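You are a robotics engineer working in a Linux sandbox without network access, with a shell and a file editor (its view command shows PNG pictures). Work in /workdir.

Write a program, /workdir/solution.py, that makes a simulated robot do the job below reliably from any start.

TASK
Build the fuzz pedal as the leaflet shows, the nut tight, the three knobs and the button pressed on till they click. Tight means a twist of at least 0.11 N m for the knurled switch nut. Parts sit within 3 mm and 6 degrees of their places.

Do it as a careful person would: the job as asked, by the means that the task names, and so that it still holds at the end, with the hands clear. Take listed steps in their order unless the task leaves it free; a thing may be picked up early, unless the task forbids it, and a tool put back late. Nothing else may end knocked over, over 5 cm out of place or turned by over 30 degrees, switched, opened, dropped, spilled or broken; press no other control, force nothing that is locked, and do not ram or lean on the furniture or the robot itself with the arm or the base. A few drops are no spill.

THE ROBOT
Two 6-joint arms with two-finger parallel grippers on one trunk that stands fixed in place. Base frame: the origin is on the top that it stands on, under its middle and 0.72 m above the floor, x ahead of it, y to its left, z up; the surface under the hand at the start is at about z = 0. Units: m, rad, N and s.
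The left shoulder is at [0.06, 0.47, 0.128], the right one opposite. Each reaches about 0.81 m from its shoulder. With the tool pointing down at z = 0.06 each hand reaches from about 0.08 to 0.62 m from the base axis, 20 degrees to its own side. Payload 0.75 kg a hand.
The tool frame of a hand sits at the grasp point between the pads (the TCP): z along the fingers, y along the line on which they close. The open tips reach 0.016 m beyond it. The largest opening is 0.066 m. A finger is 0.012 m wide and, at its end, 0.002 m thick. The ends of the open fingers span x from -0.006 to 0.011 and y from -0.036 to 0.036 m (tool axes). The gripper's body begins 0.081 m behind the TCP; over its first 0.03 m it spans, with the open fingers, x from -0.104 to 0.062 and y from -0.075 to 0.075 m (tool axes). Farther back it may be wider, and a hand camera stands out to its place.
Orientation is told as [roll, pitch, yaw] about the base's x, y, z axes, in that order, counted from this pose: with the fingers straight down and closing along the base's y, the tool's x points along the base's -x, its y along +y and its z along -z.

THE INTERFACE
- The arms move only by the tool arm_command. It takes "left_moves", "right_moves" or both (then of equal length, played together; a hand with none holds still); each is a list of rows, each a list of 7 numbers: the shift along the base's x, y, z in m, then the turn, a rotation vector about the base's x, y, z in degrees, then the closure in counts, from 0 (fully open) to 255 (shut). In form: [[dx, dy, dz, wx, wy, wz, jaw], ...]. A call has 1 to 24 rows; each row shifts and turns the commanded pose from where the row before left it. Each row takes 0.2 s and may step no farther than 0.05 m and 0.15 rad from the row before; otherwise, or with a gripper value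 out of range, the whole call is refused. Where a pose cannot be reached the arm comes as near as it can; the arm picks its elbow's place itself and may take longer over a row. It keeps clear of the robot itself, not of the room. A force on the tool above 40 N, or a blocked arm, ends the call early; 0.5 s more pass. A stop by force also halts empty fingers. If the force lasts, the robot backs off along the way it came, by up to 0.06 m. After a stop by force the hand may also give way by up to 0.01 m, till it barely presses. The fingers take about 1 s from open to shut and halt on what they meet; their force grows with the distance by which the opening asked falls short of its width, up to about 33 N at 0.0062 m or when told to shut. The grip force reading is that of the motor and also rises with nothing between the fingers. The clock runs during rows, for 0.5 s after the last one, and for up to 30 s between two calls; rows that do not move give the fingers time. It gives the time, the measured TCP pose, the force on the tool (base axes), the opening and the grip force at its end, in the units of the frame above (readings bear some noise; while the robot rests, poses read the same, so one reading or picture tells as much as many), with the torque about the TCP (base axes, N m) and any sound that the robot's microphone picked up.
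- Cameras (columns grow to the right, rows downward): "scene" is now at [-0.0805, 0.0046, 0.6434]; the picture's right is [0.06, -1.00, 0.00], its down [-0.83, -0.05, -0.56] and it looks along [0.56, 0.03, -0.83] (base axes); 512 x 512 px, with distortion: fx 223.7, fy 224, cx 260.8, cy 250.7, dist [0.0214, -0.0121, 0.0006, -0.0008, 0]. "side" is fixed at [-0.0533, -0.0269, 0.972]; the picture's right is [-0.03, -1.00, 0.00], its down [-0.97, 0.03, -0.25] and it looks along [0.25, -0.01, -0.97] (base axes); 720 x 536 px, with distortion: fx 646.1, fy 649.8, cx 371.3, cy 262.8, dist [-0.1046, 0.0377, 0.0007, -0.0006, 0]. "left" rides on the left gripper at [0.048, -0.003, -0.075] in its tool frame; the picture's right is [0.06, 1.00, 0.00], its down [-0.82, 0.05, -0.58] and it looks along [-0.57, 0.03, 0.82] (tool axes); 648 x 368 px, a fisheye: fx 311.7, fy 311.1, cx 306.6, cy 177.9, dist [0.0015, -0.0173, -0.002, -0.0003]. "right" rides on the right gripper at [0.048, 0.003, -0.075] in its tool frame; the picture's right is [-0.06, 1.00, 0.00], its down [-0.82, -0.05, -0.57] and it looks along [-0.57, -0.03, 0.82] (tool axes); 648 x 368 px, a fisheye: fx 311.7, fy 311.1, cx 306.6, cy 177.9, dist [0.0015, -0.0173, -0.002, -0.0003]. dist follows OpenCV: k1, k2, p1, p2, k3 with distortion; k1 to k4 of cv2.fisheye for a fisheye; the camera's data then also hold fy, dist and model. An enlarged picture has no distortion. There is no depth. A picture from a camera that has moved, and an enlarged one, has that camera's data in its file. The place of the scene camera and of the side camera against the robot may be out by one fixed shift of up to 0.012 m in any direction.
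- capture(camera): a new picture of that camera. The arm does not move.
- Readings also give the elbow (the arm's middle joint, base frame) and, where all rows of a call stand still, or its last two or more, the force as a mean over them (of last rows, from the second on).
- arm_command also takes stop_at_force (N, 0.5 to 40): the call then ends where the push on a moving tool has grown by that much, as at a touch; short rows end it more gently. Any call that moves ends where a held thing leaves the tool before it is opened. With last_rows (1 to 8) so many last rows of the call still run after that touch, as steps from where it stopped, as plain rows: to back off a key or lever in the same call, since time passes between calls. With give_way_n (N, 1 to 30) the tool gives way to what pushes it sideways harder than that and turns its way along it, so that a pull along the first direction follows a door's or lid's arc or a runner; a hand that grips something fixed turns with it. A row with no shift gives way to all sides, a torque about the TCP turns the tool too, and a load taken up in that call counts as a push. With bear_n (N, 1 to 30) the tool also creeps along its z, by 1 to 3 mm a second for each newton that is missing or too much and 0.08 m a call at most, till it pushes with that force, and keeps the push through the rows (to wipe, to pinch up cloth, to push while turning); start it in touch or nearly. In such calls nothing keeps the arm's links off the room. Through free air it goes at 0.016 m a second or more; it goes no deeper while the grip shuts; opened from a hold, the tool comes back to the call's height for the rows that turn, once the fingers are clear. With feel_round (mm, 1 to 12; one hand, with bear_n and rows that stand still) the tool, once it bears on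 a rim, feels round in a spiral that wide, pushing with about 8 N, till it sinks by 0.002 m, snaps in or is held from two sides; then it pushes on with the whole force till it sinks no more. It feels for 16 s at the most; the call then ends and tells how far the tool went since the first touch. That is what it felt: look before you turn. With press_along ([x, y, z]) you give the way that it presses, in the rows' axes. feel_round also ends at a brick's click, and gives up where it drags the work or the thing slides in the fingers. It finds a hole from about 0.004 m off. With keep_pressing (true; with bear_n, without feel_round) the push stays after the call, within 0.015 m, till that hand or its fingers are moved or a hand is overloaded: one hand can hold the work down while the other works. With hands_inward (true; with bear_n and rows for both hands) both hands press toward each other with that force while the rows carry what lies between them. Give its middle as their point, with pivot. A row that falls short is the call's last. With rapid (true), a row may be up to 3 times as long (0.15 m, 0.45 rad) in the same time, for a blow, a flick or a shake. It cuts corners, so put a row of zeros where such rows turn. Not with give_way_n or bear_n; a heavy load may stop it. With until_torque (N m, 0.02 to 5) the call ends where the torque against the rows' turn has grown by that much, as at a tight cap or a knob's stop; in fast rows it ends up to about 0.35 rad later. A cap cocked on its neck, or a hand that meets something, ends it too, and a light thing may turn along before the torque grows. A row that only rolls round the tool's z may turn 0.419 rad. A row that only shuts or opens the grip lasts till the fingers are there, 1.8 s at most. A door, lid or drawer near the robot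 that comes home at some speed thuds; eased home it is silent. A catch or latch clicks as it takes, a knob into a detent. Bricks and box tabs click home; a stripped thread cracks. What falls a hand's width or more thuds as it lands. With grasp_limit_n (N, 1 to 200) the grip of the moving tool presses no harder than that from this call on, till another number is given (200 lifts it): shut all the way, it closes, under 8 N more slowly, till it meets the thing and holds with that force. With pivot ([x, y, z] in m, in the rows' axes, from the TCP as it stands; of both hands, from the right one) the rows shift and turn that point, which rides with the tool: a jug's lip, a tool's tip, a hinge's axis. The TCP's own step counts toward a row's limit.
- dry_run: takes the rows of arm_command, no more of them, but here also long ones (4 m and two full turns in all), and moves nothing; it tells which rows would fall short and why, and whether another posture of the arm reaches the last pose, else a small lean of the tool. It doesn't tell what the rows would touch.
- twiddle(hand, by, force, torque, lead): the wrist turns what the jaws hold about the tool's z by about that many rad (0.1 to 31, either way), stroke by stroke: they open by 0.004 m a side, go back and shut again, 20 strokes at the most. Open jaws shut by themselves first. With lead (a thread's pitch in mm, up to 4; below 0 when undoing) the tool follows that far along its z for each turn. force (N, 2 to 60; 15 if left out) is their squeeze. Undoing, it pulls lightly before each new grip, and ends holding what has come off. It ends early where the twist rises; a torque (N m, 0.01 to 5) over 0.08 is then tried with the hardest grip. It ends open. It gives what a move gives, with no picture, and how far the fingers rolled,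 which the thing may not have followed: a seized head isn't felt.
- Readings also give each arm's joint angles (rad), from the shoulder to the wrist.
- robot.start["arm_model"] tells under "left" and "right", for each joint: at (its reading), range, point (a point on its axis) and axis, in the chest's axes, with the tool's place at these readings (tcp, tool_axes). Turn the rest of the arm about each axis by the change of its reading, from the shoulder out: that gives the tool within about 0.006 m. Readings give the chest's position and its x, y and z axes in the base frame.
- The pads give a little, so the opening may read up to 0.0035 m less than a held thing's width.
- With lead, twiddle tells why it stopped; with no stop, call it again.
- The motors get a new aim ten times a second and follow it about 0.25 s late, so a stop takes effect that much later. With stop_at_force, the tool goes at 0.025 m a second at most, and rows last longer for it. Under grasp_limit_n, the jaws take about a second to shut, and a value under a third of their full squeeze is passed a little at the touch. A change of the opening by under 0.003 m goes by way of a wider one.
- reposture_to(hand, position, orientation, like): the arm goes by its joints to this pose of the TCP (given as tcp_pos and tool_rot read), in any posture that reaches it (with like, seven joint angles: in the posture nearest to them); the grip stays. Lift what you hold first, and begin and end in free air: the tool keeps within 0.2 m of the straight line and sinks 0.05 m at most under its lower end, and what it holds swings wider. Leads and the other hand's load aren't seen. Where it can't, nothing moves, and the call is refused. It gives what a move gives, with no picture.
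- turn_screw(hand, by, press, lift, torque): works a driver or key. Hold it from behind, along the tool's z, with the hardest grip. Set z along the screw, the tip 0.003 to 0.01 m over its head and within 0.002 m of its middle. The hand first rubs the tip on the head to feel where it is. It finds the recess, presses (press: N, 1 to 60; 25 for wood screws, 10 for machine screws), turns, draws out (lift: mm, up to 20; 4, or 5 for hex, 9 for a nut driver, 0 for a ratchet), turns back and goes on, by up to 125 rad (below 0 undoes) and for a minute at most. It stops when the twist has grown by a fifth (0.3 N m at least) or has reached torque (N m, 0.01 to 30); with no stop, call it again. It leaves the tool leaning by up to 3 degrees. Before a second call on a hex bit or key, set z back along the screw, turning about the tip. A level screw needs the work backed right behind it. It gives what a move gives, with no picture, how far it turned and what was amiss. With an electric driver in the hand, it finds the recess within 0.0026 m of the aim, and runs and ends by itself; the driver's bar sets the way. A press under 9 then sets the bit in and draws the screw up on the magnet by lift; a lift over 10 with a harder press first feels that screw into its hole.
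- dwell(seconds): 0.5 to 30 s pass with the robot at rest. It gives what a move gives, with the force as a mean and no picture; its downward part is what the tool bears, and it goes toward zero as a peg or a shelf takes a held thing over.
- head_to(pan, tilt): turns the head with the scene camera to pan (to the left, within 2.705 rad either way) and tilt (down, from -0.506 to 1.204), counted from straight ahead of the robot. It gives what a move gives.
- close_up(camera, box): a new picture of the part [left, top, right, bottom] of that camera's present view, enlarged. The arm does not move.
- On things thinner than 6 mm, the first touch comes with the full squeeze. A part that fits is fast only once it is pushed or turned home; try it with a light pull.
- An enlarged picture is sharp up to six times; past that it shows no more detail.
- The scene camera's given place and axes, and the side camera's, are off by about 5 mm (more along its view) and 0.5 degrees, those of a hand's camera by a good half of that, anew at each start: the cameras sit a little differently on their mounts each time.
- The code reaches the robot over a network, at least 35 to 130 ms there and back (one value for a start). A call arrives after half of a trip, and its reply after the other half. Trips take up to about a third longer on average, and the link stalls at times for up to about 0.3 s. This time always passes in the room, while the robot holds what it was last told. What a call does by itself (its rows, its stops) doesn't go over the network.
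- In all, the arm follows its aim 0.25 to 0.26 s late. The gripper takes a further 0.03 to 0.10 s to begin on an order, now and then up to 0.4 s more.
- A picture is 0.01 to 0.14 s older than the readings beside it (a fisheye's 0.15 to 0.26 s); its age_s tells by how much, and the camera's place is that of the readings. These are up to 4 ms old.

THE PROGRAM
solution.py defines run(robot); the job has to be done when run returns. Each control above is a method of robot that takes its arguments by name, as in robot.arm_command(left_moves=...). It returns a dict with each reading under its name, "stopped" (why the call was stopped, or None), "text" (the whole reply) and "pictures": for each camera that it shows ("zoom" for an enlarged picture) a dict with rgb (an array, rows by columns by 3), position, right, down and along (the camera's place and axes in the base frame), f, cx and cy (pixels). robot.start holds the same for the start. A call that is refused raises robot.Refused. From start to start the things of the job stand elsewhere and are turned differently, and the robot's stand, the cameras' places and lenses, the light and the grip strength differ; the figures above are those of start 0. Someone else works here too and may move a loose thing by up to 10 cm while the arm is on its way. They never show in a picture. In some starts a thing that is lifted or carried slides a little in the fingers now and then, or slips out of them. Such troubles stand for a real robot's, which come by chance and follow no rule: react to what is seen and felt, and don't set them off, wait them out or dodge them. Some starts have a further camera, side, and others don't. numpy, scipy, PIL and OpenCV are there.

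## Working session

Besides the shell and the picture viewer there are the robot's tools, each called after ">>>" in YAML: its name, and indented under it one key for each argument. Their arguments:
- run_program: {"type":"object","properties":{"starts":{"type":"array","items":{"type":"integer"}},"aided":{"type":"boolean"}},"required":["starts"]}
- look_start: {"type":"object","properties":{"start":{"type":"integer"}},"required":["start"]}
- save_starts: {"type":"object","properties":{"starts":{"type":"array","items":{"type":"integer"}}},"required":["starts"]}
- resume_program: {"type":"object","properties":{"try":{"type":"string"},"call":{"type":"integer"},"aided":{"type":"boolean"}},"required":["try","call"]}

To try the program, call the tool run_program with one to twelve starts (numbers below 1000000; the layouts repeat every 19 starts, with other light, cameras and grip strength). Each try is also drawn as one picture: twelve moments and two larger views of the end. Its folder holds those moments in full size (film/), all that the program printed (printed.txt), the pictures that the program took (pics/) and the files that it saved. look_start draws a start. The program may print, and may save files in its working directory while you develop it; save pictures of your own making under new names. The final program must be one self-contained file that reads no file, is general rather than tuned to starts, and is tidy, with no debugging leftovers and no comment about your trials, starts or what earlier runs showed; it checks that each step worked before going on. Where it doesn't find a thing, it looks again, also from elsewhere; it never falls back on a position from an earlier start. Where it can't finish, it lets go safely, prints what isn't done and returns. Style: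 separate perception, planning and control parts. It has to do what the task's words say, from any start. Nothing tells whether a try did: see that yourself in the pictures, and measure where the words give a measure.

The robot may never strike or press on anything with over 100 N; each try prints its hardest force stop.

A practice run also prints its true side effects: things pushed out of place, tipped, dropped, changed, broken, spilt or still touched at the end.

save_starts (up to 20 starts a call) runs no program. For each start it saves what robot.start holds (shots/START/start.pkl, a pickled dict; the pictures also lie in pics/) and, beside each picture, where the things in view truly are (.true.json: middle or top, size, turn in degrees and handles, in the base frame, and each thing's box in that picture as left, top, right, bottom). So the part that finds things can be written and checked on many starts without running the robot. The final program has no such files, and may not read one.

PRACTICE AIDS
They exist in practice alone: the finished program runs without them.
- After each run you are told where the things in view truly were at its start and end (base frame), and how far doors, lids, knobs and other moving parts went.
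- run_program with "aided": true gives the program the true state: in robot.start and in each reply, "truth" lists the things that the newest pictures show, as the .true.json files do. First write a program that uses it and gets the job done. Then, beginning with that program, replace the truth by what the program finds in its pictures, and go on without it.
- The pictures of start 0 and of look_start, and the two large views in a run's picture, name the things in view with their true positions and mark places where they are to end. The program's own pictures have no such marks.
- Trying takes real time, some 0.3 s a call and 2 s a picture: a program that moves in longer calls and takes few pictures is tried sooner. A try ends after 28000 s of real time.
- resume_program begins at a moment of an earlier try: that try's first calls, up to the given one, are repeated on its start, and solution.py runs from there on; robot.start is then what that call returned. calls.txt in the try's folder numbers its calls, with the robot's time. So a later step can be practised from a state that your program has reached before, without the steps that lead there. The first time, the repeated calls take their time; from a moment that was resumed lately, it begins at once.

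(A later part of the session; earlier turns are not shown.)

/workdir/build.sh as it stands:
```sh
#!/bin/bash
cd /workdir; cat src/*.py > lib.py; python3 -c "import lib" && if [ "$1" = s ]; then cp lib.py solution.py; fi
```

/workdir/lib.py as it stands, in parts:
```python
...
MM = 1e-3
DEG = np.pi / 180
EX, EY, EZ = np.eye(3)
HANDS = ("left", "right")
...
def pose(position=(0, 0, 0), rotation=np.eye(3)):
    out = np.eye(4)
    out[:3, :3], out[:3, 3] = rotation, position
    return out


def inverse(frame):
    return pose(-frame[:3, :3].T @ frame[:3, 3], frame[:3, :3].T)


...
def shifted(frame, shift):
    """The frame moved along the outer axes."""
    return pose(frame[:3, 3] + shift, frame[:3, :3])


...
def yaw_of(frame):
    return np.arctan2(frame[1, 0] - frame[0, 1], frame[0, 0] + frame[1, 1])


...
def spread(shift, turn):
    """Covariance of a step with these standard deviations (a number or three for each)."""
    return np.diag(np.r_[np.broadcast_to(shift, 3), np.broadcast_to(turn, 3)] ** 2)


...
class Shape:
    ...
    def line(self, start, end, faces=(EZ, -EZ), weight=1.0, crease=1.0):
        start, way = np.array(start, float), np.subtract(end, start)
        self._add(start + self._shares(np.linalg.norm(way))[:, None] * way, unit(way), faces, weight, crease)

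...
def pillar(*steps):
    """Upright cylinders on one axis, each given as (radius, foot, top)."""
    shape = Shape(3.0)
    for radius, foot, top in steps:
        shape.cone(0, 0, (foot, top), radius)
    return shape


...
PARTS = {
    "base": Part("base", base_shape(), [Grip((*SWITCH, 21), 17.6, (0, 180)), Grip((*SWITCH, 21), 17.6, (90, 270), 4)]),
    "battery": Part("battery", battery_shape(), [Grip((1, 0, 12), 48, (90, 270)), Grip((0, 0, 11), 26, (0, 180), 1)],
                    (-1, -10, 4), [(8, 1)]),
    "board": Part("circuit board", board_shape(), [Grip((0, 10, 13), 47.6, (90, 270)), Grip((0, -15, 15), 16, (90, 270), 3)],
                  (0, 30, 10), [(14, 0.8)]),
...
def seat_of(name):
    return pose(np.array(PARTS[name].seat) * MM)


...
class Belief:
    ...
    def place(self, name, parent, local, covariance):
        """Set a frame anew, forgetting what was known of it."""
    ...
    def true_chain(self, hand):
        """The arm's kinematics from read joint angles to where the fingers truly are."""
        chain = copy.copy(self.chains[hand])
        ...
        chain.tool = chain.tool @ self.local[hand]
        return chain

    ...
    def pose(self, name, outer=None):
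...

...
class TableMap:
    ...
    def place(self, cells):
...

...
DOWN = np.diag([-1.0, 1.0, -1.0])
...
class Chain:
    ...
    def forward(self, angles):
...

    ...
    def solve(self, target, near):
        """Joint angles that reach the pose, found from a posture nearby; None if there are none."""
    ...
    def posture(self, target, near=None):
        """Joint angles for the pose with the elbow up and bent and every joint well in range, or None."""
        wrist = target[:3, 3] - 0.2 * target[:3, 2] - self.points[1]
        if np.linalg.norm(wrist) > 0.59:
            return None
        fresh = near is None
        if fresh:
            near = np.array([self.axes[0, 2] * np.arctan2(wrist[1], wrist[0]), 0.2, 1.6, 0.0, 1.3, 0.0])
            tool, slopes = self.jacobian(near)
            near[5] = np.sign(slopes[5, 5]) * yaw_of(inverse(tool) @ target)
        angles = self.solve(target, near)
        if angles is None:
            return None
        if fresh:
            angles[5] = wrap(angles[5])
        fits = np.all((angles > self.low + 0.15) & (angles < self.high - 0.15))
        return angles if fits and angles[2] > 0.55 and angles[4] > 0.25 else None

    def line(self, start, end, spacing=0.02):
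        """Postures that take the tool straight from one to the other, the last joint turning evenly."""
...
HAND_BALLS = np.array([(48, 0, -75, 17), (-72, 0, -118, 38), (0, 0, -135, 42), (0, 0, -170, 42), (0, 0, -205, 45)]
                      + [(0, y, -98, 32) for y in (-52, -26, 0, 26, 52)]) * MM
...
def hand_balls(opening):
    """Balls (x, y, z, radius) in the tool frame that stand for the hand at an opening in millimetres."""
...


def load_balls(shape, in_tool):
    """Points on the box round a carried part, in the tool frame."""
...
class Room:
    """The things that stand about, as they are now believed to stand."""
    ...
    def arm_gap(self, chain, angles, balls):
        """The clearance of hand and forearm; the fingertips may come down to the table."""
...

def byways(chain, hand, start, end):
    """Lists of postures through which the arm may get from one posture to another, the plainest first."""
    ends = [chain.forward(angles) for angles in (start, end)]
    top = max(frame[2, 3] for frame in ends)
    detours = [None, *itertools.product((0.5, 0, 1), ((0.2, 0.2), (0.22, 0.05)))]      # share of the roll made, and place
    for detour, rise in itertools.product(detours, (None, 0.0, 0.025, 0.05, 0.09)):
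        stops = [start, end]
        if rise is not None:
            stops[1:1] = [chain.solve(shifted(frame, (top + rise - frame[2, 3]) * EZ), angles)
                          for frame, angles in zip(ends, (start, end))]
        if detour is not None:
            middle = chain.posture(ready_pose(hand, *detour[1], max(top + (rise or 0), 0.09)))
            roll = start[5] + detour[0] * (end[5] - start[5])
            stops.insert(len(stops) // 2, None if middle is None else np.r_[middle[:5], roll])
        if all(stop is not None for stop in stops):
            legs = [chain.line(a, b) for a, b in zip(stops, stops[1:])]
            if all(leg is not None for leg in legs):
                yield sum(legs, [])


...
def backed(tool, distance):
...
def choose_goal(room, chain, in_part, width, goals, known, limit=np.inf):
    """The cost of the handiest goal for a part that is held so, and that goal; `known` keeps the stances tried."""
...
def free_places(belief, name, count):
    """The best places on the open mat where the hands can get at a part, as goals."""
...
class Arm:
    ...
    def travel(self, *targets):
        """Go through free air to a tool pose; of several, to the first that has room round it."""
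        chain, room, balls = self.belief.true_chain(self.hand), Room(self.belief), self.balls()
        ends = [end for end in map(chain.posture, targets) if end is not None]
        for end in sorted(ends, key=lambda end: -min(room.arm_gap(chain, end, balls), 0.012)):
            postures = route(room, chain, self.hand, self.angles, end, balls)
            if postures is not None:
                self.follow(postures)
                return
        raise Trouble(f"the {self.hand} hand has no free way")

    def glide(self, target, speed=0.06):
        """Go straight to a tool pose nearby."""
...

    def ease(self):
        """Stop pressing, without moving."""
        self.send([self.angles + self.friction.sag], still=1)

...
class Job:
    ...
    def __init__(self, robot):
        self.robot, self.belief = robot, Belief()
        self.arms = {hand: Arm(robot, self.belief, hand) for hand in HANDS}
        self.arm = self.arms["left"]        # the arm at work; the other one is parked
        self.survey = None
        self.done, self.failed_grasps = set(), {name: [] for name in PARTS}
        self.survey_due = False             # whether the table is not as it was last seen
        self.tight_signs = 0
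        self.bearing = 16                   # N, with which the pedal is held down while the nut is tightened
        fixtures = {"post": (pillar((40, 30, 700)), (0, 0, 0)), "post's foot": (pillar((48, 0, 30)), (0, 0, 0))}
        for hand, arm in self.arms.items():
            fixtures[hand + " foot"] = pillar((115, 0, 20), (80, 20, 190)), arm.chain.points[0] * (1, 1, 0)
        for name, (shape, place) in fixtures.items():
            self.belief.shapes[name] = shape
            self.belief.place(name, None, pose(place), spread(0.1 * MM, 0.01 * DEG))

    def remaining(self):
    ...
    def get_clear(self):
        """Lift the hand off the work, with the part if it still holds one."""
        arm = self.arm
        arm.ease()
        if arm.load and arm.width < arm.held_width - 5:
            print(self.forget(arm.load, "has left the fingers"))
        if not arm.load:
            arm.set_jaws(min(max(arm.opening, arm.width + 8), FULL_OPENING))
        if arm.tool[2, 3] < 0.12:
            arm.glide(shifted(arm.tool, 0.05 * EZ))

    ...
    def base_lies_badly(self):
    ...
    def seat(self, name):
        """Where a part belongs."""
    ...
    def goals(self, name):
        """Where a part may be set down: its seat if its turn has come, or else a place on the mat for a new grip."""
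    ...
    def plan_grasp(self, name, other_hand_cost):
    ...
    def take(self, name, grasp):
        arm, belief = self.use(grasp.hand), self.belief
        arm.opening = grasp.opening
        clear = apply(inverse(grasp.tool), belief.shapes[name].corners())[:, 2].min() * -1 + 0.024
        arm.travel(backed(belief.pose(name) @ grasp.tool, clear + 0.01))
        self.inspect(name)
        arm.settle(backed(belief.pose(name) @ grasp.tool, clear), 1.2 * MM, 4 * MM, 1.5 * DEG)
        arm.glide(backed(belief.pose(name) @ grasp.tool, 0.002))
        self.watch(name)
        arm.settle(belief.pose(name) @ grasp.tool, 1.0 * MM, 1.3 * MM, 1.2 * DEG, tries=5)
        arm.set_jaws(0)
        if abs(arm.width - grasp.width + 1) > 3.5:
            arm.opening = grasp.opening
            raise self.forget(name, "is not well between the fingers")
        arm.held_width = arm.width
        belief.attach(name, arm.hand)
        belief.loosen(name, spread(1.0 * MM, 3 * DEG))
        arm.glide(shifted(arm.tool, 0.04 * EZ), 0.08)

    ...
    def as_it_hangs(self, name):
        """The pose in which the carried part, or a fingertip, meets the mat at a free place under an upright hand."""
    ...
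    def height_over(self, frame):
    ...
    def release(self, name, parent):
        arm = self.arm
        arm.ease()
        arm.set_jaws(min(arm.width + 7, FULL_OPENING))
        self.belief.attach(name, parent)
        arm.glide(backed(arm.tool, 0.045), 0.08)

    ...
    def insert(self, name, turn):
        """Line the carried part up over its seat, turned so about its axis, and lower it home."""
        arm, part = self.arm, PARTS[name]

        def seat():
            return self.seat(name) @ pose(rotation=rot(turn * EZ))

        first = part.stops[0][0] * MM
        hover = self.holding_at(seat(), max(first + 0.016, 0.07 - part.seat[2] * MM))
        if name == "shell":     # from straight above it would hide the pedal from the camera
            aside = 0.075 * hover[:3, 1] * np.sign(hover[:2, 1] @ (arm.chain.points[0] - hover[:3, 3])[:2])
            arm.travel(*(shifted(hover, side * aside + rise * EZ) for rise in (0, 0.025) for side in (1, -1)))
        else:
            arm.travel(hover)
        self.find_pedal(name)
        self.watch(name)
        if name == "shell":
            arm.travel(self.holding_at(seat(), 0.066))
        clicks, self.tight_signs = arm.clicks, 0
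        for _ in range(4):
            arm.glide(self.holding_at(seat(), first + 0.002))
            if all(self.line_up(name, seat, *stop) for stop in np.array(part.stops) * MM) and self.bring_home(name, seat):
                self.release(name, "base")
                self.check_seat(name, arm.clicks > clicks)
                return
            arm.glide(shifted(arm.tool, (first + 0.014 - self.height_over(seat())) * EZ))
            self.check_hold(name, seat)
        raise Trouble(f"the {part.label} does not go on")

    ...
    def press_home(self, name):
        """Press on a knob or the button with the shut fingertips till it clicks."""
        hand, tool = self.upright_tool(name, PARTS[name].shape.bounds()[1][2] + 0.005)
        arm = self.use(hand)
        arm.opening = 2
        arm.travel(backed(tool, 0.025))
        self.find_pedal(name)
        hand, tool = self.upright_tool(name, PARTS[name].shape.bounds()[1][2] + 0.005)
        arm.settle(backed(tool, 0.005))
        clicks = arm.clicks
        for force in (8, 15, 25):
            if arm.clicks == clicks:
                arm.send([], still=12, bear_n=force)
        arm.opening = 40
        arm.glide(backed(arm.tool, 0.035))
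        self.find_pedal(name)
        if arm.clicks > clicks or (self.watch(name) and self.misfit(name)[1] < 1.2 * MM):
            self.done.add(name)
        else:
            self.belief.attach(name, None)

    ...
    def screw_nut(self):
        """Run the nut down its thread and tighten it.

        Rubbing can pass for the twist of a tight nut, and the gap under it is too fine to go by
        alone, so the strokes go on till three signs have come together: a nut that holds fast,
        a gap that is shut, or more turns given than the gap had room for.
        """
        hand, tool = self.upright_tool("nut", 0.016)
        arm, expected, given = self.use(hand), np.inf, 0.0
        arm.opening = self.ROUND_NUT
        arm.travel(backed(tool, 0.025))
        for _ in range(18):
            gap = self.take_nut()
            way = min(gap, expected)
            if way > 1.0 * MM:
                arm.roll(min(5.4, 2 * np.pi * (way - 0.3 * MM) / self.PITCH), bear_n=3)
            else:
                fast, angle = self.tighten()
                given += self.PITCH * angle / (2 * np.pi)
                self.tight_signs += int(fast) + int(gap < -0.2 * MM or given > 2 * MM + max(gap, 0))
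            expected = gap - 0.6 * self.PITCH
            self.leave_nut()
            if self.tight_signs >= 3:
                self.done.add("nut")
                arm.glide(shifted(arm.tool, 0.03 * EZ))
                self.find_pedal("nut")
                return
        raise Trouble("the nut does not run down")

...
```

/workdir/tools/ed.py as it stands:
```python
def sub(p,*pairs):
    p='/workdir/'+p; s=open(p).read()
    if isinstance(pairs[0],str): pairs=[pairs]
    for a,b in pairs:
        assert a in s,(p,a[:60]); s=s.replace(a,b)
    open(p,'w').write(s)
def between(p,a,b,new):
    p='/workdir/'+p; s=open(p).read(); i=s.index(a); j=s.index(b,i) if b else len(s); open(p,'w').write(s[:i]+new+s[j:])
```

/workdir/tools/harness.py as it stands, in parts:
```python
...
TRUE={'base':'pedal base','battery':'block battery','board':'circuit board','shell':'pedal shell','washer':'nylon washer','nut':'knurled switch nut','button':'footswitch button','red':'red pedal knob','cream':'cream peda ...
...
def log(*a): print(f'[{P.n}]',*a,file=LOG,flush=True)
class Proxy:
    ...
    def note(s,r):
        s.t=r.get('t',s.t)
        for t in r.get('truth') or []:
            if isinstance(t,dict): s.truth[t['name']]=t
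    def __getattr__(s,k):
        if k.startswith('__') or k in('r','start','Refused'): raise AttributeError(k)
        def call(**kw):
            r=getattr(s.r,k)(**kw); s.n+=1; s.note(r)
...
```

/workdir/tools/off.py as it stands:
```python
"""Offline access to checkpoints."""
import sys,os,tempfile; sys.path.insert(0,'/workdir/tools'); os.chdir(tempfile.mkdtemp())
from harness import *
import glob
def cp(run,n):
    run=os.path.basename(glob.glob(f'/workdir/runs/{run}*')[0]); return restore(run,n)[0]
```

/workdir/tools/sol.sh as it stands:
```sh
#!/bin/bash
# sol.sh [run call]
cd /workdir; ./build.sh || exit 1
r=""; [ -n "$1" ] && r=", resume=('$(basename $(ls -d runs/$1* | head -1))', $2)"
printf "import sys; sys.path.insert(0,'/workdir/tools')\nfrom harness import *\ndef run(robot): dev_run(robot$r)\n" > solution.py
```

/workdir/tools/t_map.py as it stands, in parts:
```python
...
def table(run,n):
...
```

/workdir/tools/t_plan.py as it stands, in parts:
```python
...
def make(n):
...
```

View /workdir/v/m.jpg

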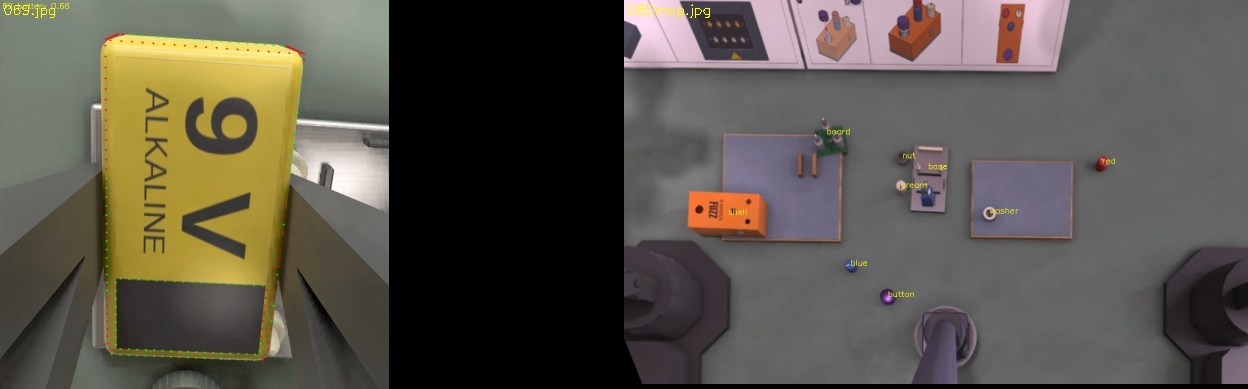

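```bash
cd /workdir; grep -aE "shoulder|post" runs/036_start13/log.txt | sed "s/ the robot's body/B/g; s/'//g" | cut -c1-200; cd tools; cat > /tmp/t.py <<'E'
import sys; sys.path.insert(0,'/workdir/tools')
from off import *
job=cp('035_start13',66); B=job.belief
print(B.pose('base')[:3,3]*1e3,yaw_of(B.pose('base'))/DEG,job.remaining(),B.parent)
for g in free_places(B,'battery',3): print(g.frame[:3,3]*1e3,yaw_of(g.frame)/DEG,g.cost)
a=job.arm; c,g=choose_goal(Room(B),B.true_chain(a.hand),B.pose(a.hand,'battery'),25,job.goals('battery'),{}); print(c,g)
print(job.as_it_hangs('battery')[:3,3]*1e3)
E
python3 /tmp/t.py; sed -n '/def distance/,/^$/p' ../src/20_shape.py
```

```text
[7] shoulder -100 0.015 (160, "tB") (180, "tB") (310, s at the shoulder)) (150, "tB") (210, "tB")
[7] shoulder -100 0.04 (130, "tB") (160, "tB") (310, s at the shoulder)) (150, "tB") (200, "tB")
[7] shoulder -100 0.07 (120, "tB") (150, "tB") (310, s at the shoulder)) (150, "tB") (170, "tB")
[7] shoulder -100 0.11 None (90, "tB") (310, s at the shoulder)) (90, "tB") (140, "tB")
[7] shoulder -70 0.015 (140, "tB") (170, "tB") (170, "tB") (140, "tB") (210, "tB")
[7] shoulder -70 0.04 (120, "tB") (160, "tB") (160, "tB") (140, "tB") (200, "tB")
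[7] shoulder -70 0.07 (110, "tB") (150, "tB") (150, "tB") (140, "tB") (170, "tB")
[7] shoulder -70 0.11 None (90, "tB") (90, "tB") (90, "tB") (120, "tB")
[7] shoulder -40 0.015 (130, "tB") (170, "tB") (170, "tB") (150, "tB") (210, "tB")
[7] shoulder -40 0.04 (120, "tB") (170, "tB") (170, "tB") (150, "tB") (200, "tB")
[7] shoulder -40 0.07 (120, "tB") (160, "tB") (160, "tB") (150, "tB") (170, "tB")
[7] shoulder -40 0.11 None (100, "tB") (90, "tB") (90, "tB") (140, "tB")
[7] shoulder -10 0.015 (130, "tB") (170, "tB") (170, "tB") (150, "tB") (210, "tB")
[7] shoulder -10 0.04 (130, "tB") (160, "tB") (160, "tB") (150, "tB") (200, "tB")
[7] shoulder -10 0.07 (120, "tB") (150, "tB") (150, "tB") (140, "tB") (170, "tB")
[7] shoulder -10 0.11 None (90, "tB") (90, "tB") (90, "tB") (130, "tB")
[7] post -30 0.015 (260, e arm is stretched) (260, e arm is stretched) (260, s at the shoulder)) (260, e arm is stretched)
[7] post -30 0.06 (260, e arm is stretched) (260, e arm is stretched) (260, s at the shoulder)) (260, e arm is stretched)
[7] post 0 0.015 (80, "tB") (100, "tB") (110, "tB") (90, "tB")
[7] post 0 0.06 (60, "tB") (80, "tB") (100, "tB") (70, "tB")
[7] post 45 0.015 (90, "tB") (100, "tB") (120, "tB") (90, "tB")
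[7] post 45 0.06 (60, "tB") (80, "tB") (100, "tB") (70, "tB")
[7] post 80 0.015 (80, "tB") (100, "tB") (120, "tB") (90, "tB")
[7] post 80 0.06 (70, "tB") (80, "tB") (100, "tB") (60, "tB")
[213.81  15.59  -0.02] -91.22315313099381 ['battery', 'board', 'shell', 'washer', 'nut', 'red', 'cream', 'blue', 'button'] {'left bias': None, 'left play': None, 'left': None, 'left camera': 'left', 'right bias': None, 'right play': None, 'right': None, 'right camera': 'right', 'post': None, "post's foot": None, 'left foot': None, 'right foot': None, 'scene camera': None, 'tray 0': None, 'tray 1': None, 'leaflets': None, 'microphone': None, 'shell': None, 'base': None, 'board': None, 'battery': 'left', 'button': None, 'red': None, 'blue': None, 'washer': None, 'cream': None, 'nut': None, 'switch': 'base'}
[320.   0.   0.] 0.0 2.053057851546503
[305.  15.   0.] 90.0 2.2721440304723464
[320.   0.   0.] 135.0 2.35646351640405
9.857226620130637 Goal(frame=array([[ 0.  , -1.  ,  0.  ,  0.31],
       [ 1.  ,  0.  ,  0.  ,  0.02],
       [ 0.  ,  0.  ,  1.  ,  0.  ],
       [ 0.  ,  0.  ,  0.  ,  1.  ]]), cost=np.float64(9.272144030472347), is_seat=False)
[319.     0.71   3.58]
    def distance(self, points):
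        """How far each point lies outside the solids; near a corner the figure is a little low."""
        gaps = [(points @ planes[:, :3].T + planes[:, 3]).max(1) for planes in self.hulls]
        for x, y, z0, z1, r0, r1 in self.cones:
            aside = np.hypot(points[:, 0] - x, points[:, 1] - y) - max(r0, r1)
            gaps.append(np.maximum(aside, np.maximum(z0 - points[:, 2], points[:, 2] - z1)))
        return np.min(gaps, 0)
```

```bash
cd /workdir; cp src/55_room.py /tmp/old_room.py; cat > /tmp/e.py <<'E'
import sys; sys.path.insert(0,'/workdir/tools')
from ed import *
between('src/55_room.py','def byways(',None,'''LEVERS = np.array([0.4, 0.45, 0.3, 0.2, 0.2, 0.1])      # roughly how far the hand moves for a turn of each joint


def joint_line(start, end):
    count = 1 + int(np.linalg.norm((end - start) * LEVERS) / 0.015)
    return list(np.linspace(start, end, count + 1)[1:])


def plain_ways(chain, start, end):
    """Lists of postures that take the tool from one to the other: straight, then over ever higher arches."""
    ends = [chain.forward(angles) for angles in (start, end)]
    top = max(frame[2, 3] for frame in ends)
    for rise in (None, 0.0, 0.025, 0.05, 0.09):
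        stops = [start, end]
        if rise is not None:
            stops[1:1] = [chain.solve(shifted(frame, (top + rise - frame[2, 3]) * EZ), angles)
                          for frame, angles in zip(ends, (start, end))]
        if all(stop is not None for stop in stops):
            legs = [chain.line(a, b) for a, b in zip(stops, stops[1:])]
            if all(leg is not None for leg in legs):
                yield sum(legs, [])


def winding_way(is_clear, start, end):
    """Postures from one to the other, found by growing a random tree from each till the two meet; or None."""
    random, trees = np.random.default_rng(0), ([[start]], [[end]])

    def grow(tree, target):
        path = tree[np.argmin(np.linalg.norm((np.array([path[-1] for path in tree]) - target) * LEVERS, axis=1))]
        for angles in joint_line(path[-1], target):
            if not is_clear(angles):
                return path, False
            path = path + [angles]
            tree.append(path)
        return path, True

    for side in (0, 1) * 250:
        target = trees[side][random.integers(len(trees[side]))][-1] + random.normal(0, 0.045 / LEVERS)
        path = grow(trees[side], target)[0]
        other, met = grow(trees[1 - side], path[-1])
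        if met:
            return straightened(is_clear, other + path[::-1] if side else path + other[::-1])
    return None


def straightened(is_clear, path):
    """The postures after the first of a path, with every corner cut that can be."""
    postures, here = [], 0
    while here < len(path) - 1:
        there = next((k for k in range(len(path) - 1, here + 1, -2) if all(map(is_clear, joint_line(path[here], path[k])))), here + 1)
        postures, here = postures + joint_line(path[here], path[there]), there
    return postures


def route(room, chain, start, end, balls):
    """The plainest way between two postures that keeps well clear, else one that touches nothing, else None.

    Near its ends a way need be no clearer than they are.
    """
    ends = np.array([chain.forward(angles) for angles in (start, end)])
    end_gaps = np.array([room.arm_gap(chain, angles, balls) for angles in (start, end)])
    if end_gaps[1] < -3 * MM:
        return None

    def is_clear(angles, wanted):
        tool = chain.forward(angles)
        if not chain.is_easy(angles) or tool[2, 2] > max(ends[:, 2, 2].max() + 0.05, -0.75):
            return False
        eased = end_gaps + 0.4 * np.maximum(np.linalg.norm(tool[:3, 3] - ends[:, :3, 3], axis=1) - 0.03, 0)
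        return room.arm_gap(chain, angles, balls) > min(eased.min() - 1 * MM, wanted)

    for wanted in (15 * MM, 7 * MM, 1 * MM):
        check = functools.partial(is_clear, wanted=wanted)
        postures = next((way for way in plain_ways(chain, start, end) if all(map(check, way))), None)
        if postures is None and wanted < 10 * MM:
            postures = winding_way(check, start, end)
        if postures is not None:
            return postures
    return None


''')
sub('src/50_kinematics.py','''        fits = np.all((angles > self.low + 0.15) & (angles < self.high - 0.15))
        return angles if fits and angles[2] > 0.55 and angles[4] > 0.25 else None
''','''        return angles if self.is_easy(angles, 0.12) else None

    def is_easy(self, angles, spare=0.0):
        """Whether the joints are off their stops and elbow and wrist are bent, with this much to spare."""
        return np.all((angles > self.low + 0.03 + spare) & (angles < self.high - 0.03 - spare)) and min(angles[2] - 0.43, angles[4] - 0.13) > spare
''')
sub('src/70_arm.py','route(room, chain, self.hand, self.angles, end, balls)','route(room, chain, self.angles, end, balls)')
sub('src/70_arm.py','''    def ease(self):''','''    def withdraw(self, shift):
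        """Go straight back from the work by this shift, or by as much of it as leaves the hand's body clear."""
        chain, room = self.belief.true_chain(self.hand), Room(self.belief)
        least = min(room.arm_gap(chain, self.angles, HAND_BALLS), 3 * MM) - 1 * MM
        for share in (1, 0.75, 0.5, 0.25):
            end = chain.solve(shifted(self.tool, share * shift), self.angles)
            if end is not None and room.arm_gap(chain, end, HAND_BALLS) > least:
                self.glide(shifted(self.tool, share * shift), 0.08)
                return

    def ease(self):''')
sub('src/80_steps.py',
 ('arm.glide(shifted(arm.tool, 0.05 * EZ))','arm.withdraw(0.05 * EZ)'),
 ('arm.glide(shifted(arm.tool, 0.04 * EZ), 0.08)','arm.withdraw(0.04 * EZ)'),
 ('arm.glide(backed(arm.tool, 0.045), 0.08)','arm.withdraw(-0.045 * arm.tool[:3, 2])'),
 ('arm.glide(shifted(arm.tool, (first + 0.014 - self.height_over(seat())) * EZ))','arm.withdraw((first + 0.014 - self.height_over(seat())) * EZ)'),
 ('arm.glide(backed(arm.tool, 0.035))','arm.withdraw(0.035 * EZ)'),
 ('arm.glide(shifted(arm.tool, 0.03 * EZ))','arm.withdraw(0.03 * EZ)'),
 ('''            fixtures[hand + " foot"] = pillar((115, 0, 20), (80, 20, 190)), arm.chain.points[0] * (1, 1, 0)
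''','''            shoulder = arm.chain.points[0] * (1, 1, 0)
            fixtures[hand + " foot"] = pillar((115, 0, 20), (80, 20, 190)), shoulder
            fixtures[hand + " guard"] = pillar((135, 0, 20), (93, 20, 190)), shoulder     # the robot keeps out of this
'''))
E
python3 /tmp/e.py; tools/sol.sh; cd tools; cat > t_route.py <<'E'
from t_plan import *
import lib
_w=lib.winding_way; WIND=[]
def w(*a):
    t=time.time(); r=_w(*a); WIND.append(f"W{time.time()-t:.1f}s{'' if r is not None else 'FAIL'}"); return r
lib.winding_way=w
def go(B,hand,q0,target,balls,tag):
    ch=B.true_chain(hand); q1=ch.posture(target); room=Room(B); WIND.clear()
    if q1 is None: return q0,f' {tag}:noIK'
    r=route(room,ch,q0,q1,balls)
    if r is None: return q1,f' {tag}:NONE({room.arm_gap(ch,q0,balls)*1e3:.0f},{room.arm_gap(ch,q1,balls)*1e3:.0f})'
    if not WIND: return q1,''
    p=np.array([ch.forward(q)[:3,3] for q in [q0,*r]]); L=np.linalg.norm(np.diff(p,axis=0),axis=1).sum()
    return q1,f" {tag}:{'+'.join(WIND)} {L:.2f}/{np.linalg.norm(p[0]-p[-1]):.2f}"
for n in map(int,sys.argv[1:]):
    job=make(n); B=job.belief; out=f'{n:2d}'; ex=spread(.1*MM,.01*DEG)
    park={h:pose((.27,(1 if h=='left' else -1)*.44,.2),DOWN) for h in HANDS}; q={h:B.true_chain(h).posture(park[h]) for h in HANDS}; cur='left'
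    for m in PARTS:
        if m not in B.shapes: continue
        if m=='base' and not job.base_lies_badly(): job.done.add(m); continue
        gr=job.plan_grasp(m,.2)
        if gr is None: out+=f' {m}:NOGRASP'; job.done.add(m); continue
        h=gr.hand; ch=B.true_chain(h)
        if h!=cur: q[cur],o=go(B,cur,q[cur],park[cur],hand_balls(30),'park'); out+=o; cur=h
        T=B.pose(m)@gr.tool; goal=choose_goal(Room(B,[m]),ch,gr.tool,gr.width,job.goals(m),{})[1]
        q[h],o=go(B,h,q[h],backed(T,.05),hand_balls(gr.opening),m+'>'); out+=o+(f' [{m} {gr.cost:.0f}]' if gr.cost>8 else '')
        sh=B.shapes.pop(m); balls=np.vstack([hand_balls(gr.width),load_balls(sh,inverse(gr.tool))])
        q0=ch.posture(shifted(T,.025*EZ)); q[h],o=go(B,h,q0,shifted(goal.frame,.05*EZ)@gr.tool,balls,m+'<'); out+=o
        B.shapes[m]=sh; B.place(m,None,goal.frame,ex) if m=='base' else B.place(m,'base',seat_of(m),ex); job.done.add(m)
    print(out,flush=True)
E
(python3 t_route.py 17 13 12 14 2 3 16 18 11 0 > /tmp/a.txt 2>&1 &  python3 t_route.py 1 4 5 6 7 8 9 10 15 > /tmp/b.txt 2>&1; wait); cat /tmp/a.txt /tmp/b.txt
```

```text
17 battery>:W1.6s 0.49/0.36 red>:W0.3s 0.34/0.26 red<:W0.1s 0.27/0.26
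13 [battery 11] button>:W0.2s 0.28/0.16
12 [base 11]
14 board>:NONE(30,8) nut>:W0.2s 0.26/0.25 park:W1.9s 0.50/0.47 blue<:W0.4s 0.53/0.12
 2 base<:W0.1s 0.16/0.09
 3 red>:W1.5s 0.54/0.41
16 base>:W4.9s 0.86/0.46 [base 11]
18 base>:W1.0s 0.60/0.38
11 base>:W1.1s 0.48/0.37 base<:W0.2s 0.15/0.15 red>:W0.2s 0.37/0.30 blue<:W0.1s 0.12/0.11
 0 park:W0.9s 0.48/0.44 board<:W0.1s 0.11/0.10
 1 cream<:W0.2s 0.31/0.30
 4 red>:W2.3s 0.50/0.45 red<:W1.7s 0.39/0.37 cream>:W0.2s 0.36/0.30 cream<:W0.5s 0.36/0.29
 5
 6
 7
 8
 9
10
15
```

```bash
cd /workdir/tools; cat > /tmp/t.py <<'E'
import sys; sys.path.insert(0,'/workdir/tools')
from t_plan import *
import lib
job=make(14); B=job.belief; ex=spread(.1*MM,.01*DEG)
B.place('base',None,free_places(B,'base',1)[0].frame,ex); job.done|={'base','battery'}
gr=job.plan_grasp('board',.2); h=gr.hand; ch=B.true_chain(h); T=B.pose('board')@gr.tool
q0=ch.posture(pose((.27,(1 if h=='left' else -1)*.44,.2),DOWN)); q1=ch.posture(backed(T,.05)); print(h,q0,q1,T[:3,3],T[:3,2],B.pose('microphone')[:3,3],B.pose('leaflets')[:3,3])
room=Room(B); balls=hand_balls(gr.opening)
for d in (0,.02,.04,.06,.08,.1,.14):
    out=[]
    for v in (-EX,EY,-EY,EZ,-EZ*.3):
        q=ch.solve(shifted(ch.forward(q1),d*v),q1); out.append(None if q is None else (round(room.arm_gap(ch,q,balls)*1e3),bool(ch.is_easy(q))))
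    print(d,out)
t=time.time(); r=route(room,ch,q0,q1,balls); print(r is not None,time.time()-t)
E
python3 /tmp/t.py
```

```text
right [ 0.14 -0.48  2.13  0.    1.5   0.14] [ 1.02  0.41  1.53 -0.1   1.05  0.58] [ 0.33 -0.06  0.02] [ 0.15  0.08 -0.98] [ 0.38 -0.17  0.  ] [0.44 0.   0.  ]
0 [(10, True), (10, True), (10, True), (10, True), (10, True)]
0.02 [(12, True), (13, True), (10, True), (-3, True), (17, True)]
0.04 [(22, True), (23, True), (10, True), (-3, True), (12, True)]
0.06 [(15, True), (23, True), (-7, True), (-3, True), (12, True)]
0.08 [(9, True), (28, True), (-27, True), (-3, True), (12, True)]
0.1 [(16, True), (30, True), (-28, True), (-3, True), (8, True)]
0.14 [(30, True), (30, True), (-28, True), (-3, True), (7, True)]
False 7.8532631397247314
```

```bash
cd /workdir; cat > /tmp/e.py <<'E'
import sys; sys.path.insert(0,'/workdir/tools')
from ed import *
sub('src/55_room.py',('def winding_way(is_clear, start, end):','def winding_way(is_clear, chain, start, end):'),
('''    for side in (0, 1) * 250:
        target = trees[side][random.integers(len(trees[side]))][-1] + random.normal(0, 0.045 / LEVERS)
        path = grow(trees[side], target)[0]
''','''    def somewhere(tree):
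        """A posture near one in the tree or, every other time, one over the open middle of the table."""
        near = tree[random.integers(len(tree))][-1]
        place = random.uniform((0.14, -0.12, 0.06), (0.28, 0.12, 0.18)) + (0, chain.forward(near)[1, 3], 0)
        middle = chain.posture(pose(place, DOWN)) if random.random() < 0.5 else None
        if middle is None:
            return near + random.normal(0, 0.045 / LEVERS)
        return np.r_[middle[:5], random.choice([start[5], end[5], near[5]])]

    for side in (0, 1) * 250:
        path = grow(trees[side], somewhere(trees[side]))[0]
'''),('winding_way(check, start, end)','winding_way(check, chain, start, end)'))
E
python3 /tmp/e.py; tools/sol.sh; cd tools; (python3 t_route.py 17 14 3 16 > /tmp/a.txt 2>&1 &  python3 t_route.py 4 11 18 0 > /tmp/b.txt 2>&1; wait); cat /tmp/a.txt /tmp/b.txt
```

```text
17 battery>:W1.1s 0.45/0.36 red>:W0.3s 0.31/0.26 red<:W0.2s 0.32/0.26
14 board>:W1.1s 0.51/0.41 nut>:W0.2s 0.26/0.25 park:W0.8s 0.56/0.47 blue<:W0.3s 0.22/0.12
 3 red>:W0.5s 0.47/0.41
16 base>:W0.6s 0.72/0.46 [base 11]
 4 red>:W0.6s 0.82/0.45 red<:W0.3s 0.54/0.37 cream>:W0.3s 0.36/0.30 cream<:W0.2s 0.46/0.29
11 base>:W0.4s 0.42/0.37 base<:W0.1s 0.17/0.15 red>:W0.4s 0.58/0.30 blue<:W0.1s 0.12/0.11
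18 base>:W1.1s 0.49/0.38
 0 park:W0.8s 0.48/0.44 board<:W0.1s 0.11/0.10
```

```bash
cd /workdir; python3 - <<'E'
import sys; sys.path.insert(0,'/workdir/tools')
from ed import *
sub('tools/harness.py',"""            if isinstance(t,dict): s.truth[t['name']]=t
""","""            if isinstance(t,dict):
                o=s.truth.get(t['name']); s.truth[t['name']]=t
                if o and t['name'] not in TRUE.values() and (np.abs(np.subtract(o['centre'],t['centre'])).max()>.0015 or abs((o['yaw']-t['yaw']+180)%360-180)>1.5): log('!! moved',t['name'],o['centre'],o['yaw'],'->',t['centre'],t['yaw'])
""")
open('tools/sum.sh','w').write('''#!/bin/bash
# sum.sh run
for d in /workdir/runs/$1*; do echo "== $(basename $d)"; grep -aE "== seat fast|!! moved" $d/log.txt | sed 's/== seat fast//; s/ true.*\\(\\[.*\\]\\) tilt.*/ \\1/; s/  */ /g' | cut -c1-130; grep -a "== step" $d/log.txt | awk '{printf "%s%s ", $1,substr($4,1,3)}'; echo; done
''')
E
chmod +x tools/sum.sh; tools/sum.sh 035; tools/sol.sh
```

```text
== 035_start11
[376] False 4.2 bear 16 [ -1.2 -0.3 0.5 0. 0. -165. ]
[397] True 1.5 bear 16 [ 0.3 -0.8 0.5 0. 0. 102. ]
[420] True 1.2 bear 16 [-0.5 -0.4 0.5 0. 0. 50. ]
[13]bas [27]bas [39]bas [45]bat [62]bat [83]boa [97]boa [120]she [132]she [165]was [176]was [199]nut [211]nut [257]nut [426]red [438]red [464]cre [478]cre [501]blu [514]blu [536]but [547]but 
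== 035_start13
[17]bas [32]bas [49]bas [55]bat [66]bat [85]bat [98]bas [108]bas [122]bas [128]bat [141]bat [164]boa [175]boa [195]she [214]she [232]she [250]she 
== 035_start16
[414] False 4.2 bear 16 [ -1. -0.1 1.5 0. 0. -50. ]
[444] False 3.0 bear 16 [ 0.4 -0.4 0.5 0. 0. 163. ]
[462] False 0.6 bear 16 [ 0.5 0.4 0.5 0. 0. 163. ]
[478] False 0.6 bear 16 [ -0.1 0.4 0.5 0. 0. 162. ]
[17]bas [36]bas [51]bas [67]bas [73]bat [87]bat [109]boa [120]boa [142]she [153]she [183]was [196]was [245]was [248]nut [260]nut [305]nut [484]red [496]red [518]cre [528]cre [557]blu [568]blu [587]but [601]but 
== 035_start17
[402] True 1.5 bear 16 [ -1. 0. 0.5 0. 0. -176. ]
[422] True 0.9 bear 16 [ -0.4 -0. 0.5 0. 0. 158. ]
[442] True 0.9 bear 16 [ -0.4 -0. 0.5 0. 0. 135. ]
[15]bas [31]bas [47]bas [53]bat [65]bat [87]boa [99]boa [124]she [134]she [168]was [180]was [221]nut [231]nut [271]nut [448]red [463]red [476]red [479]red [483]red 
== 035_start18
[418] False 3.9 bear 20 [ 0.6 -0.6 1.5 0. 0. 170. ]
[440] False 0.9 bear 20 [ 0.6 -0.6 0.5 0. 0. 126. ]
[462] True 1.8 bear 20 [-0.9 -0. 0.5 0. 0. 46. ]
[479] True 0.6 bear 20 [-0.2 -0.1 0.5 0. 0. 25. ]
[17]bas [33]bas [44]bas [50]bat [66]bat [88]boa [111]boa [121]boa [145]she [158]she [194]was [206]was [250]nut [262]nut [309]nut [485]red [495]red [521]cre [534]cre [558]blu [569]blu [590]but [601]but 
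```

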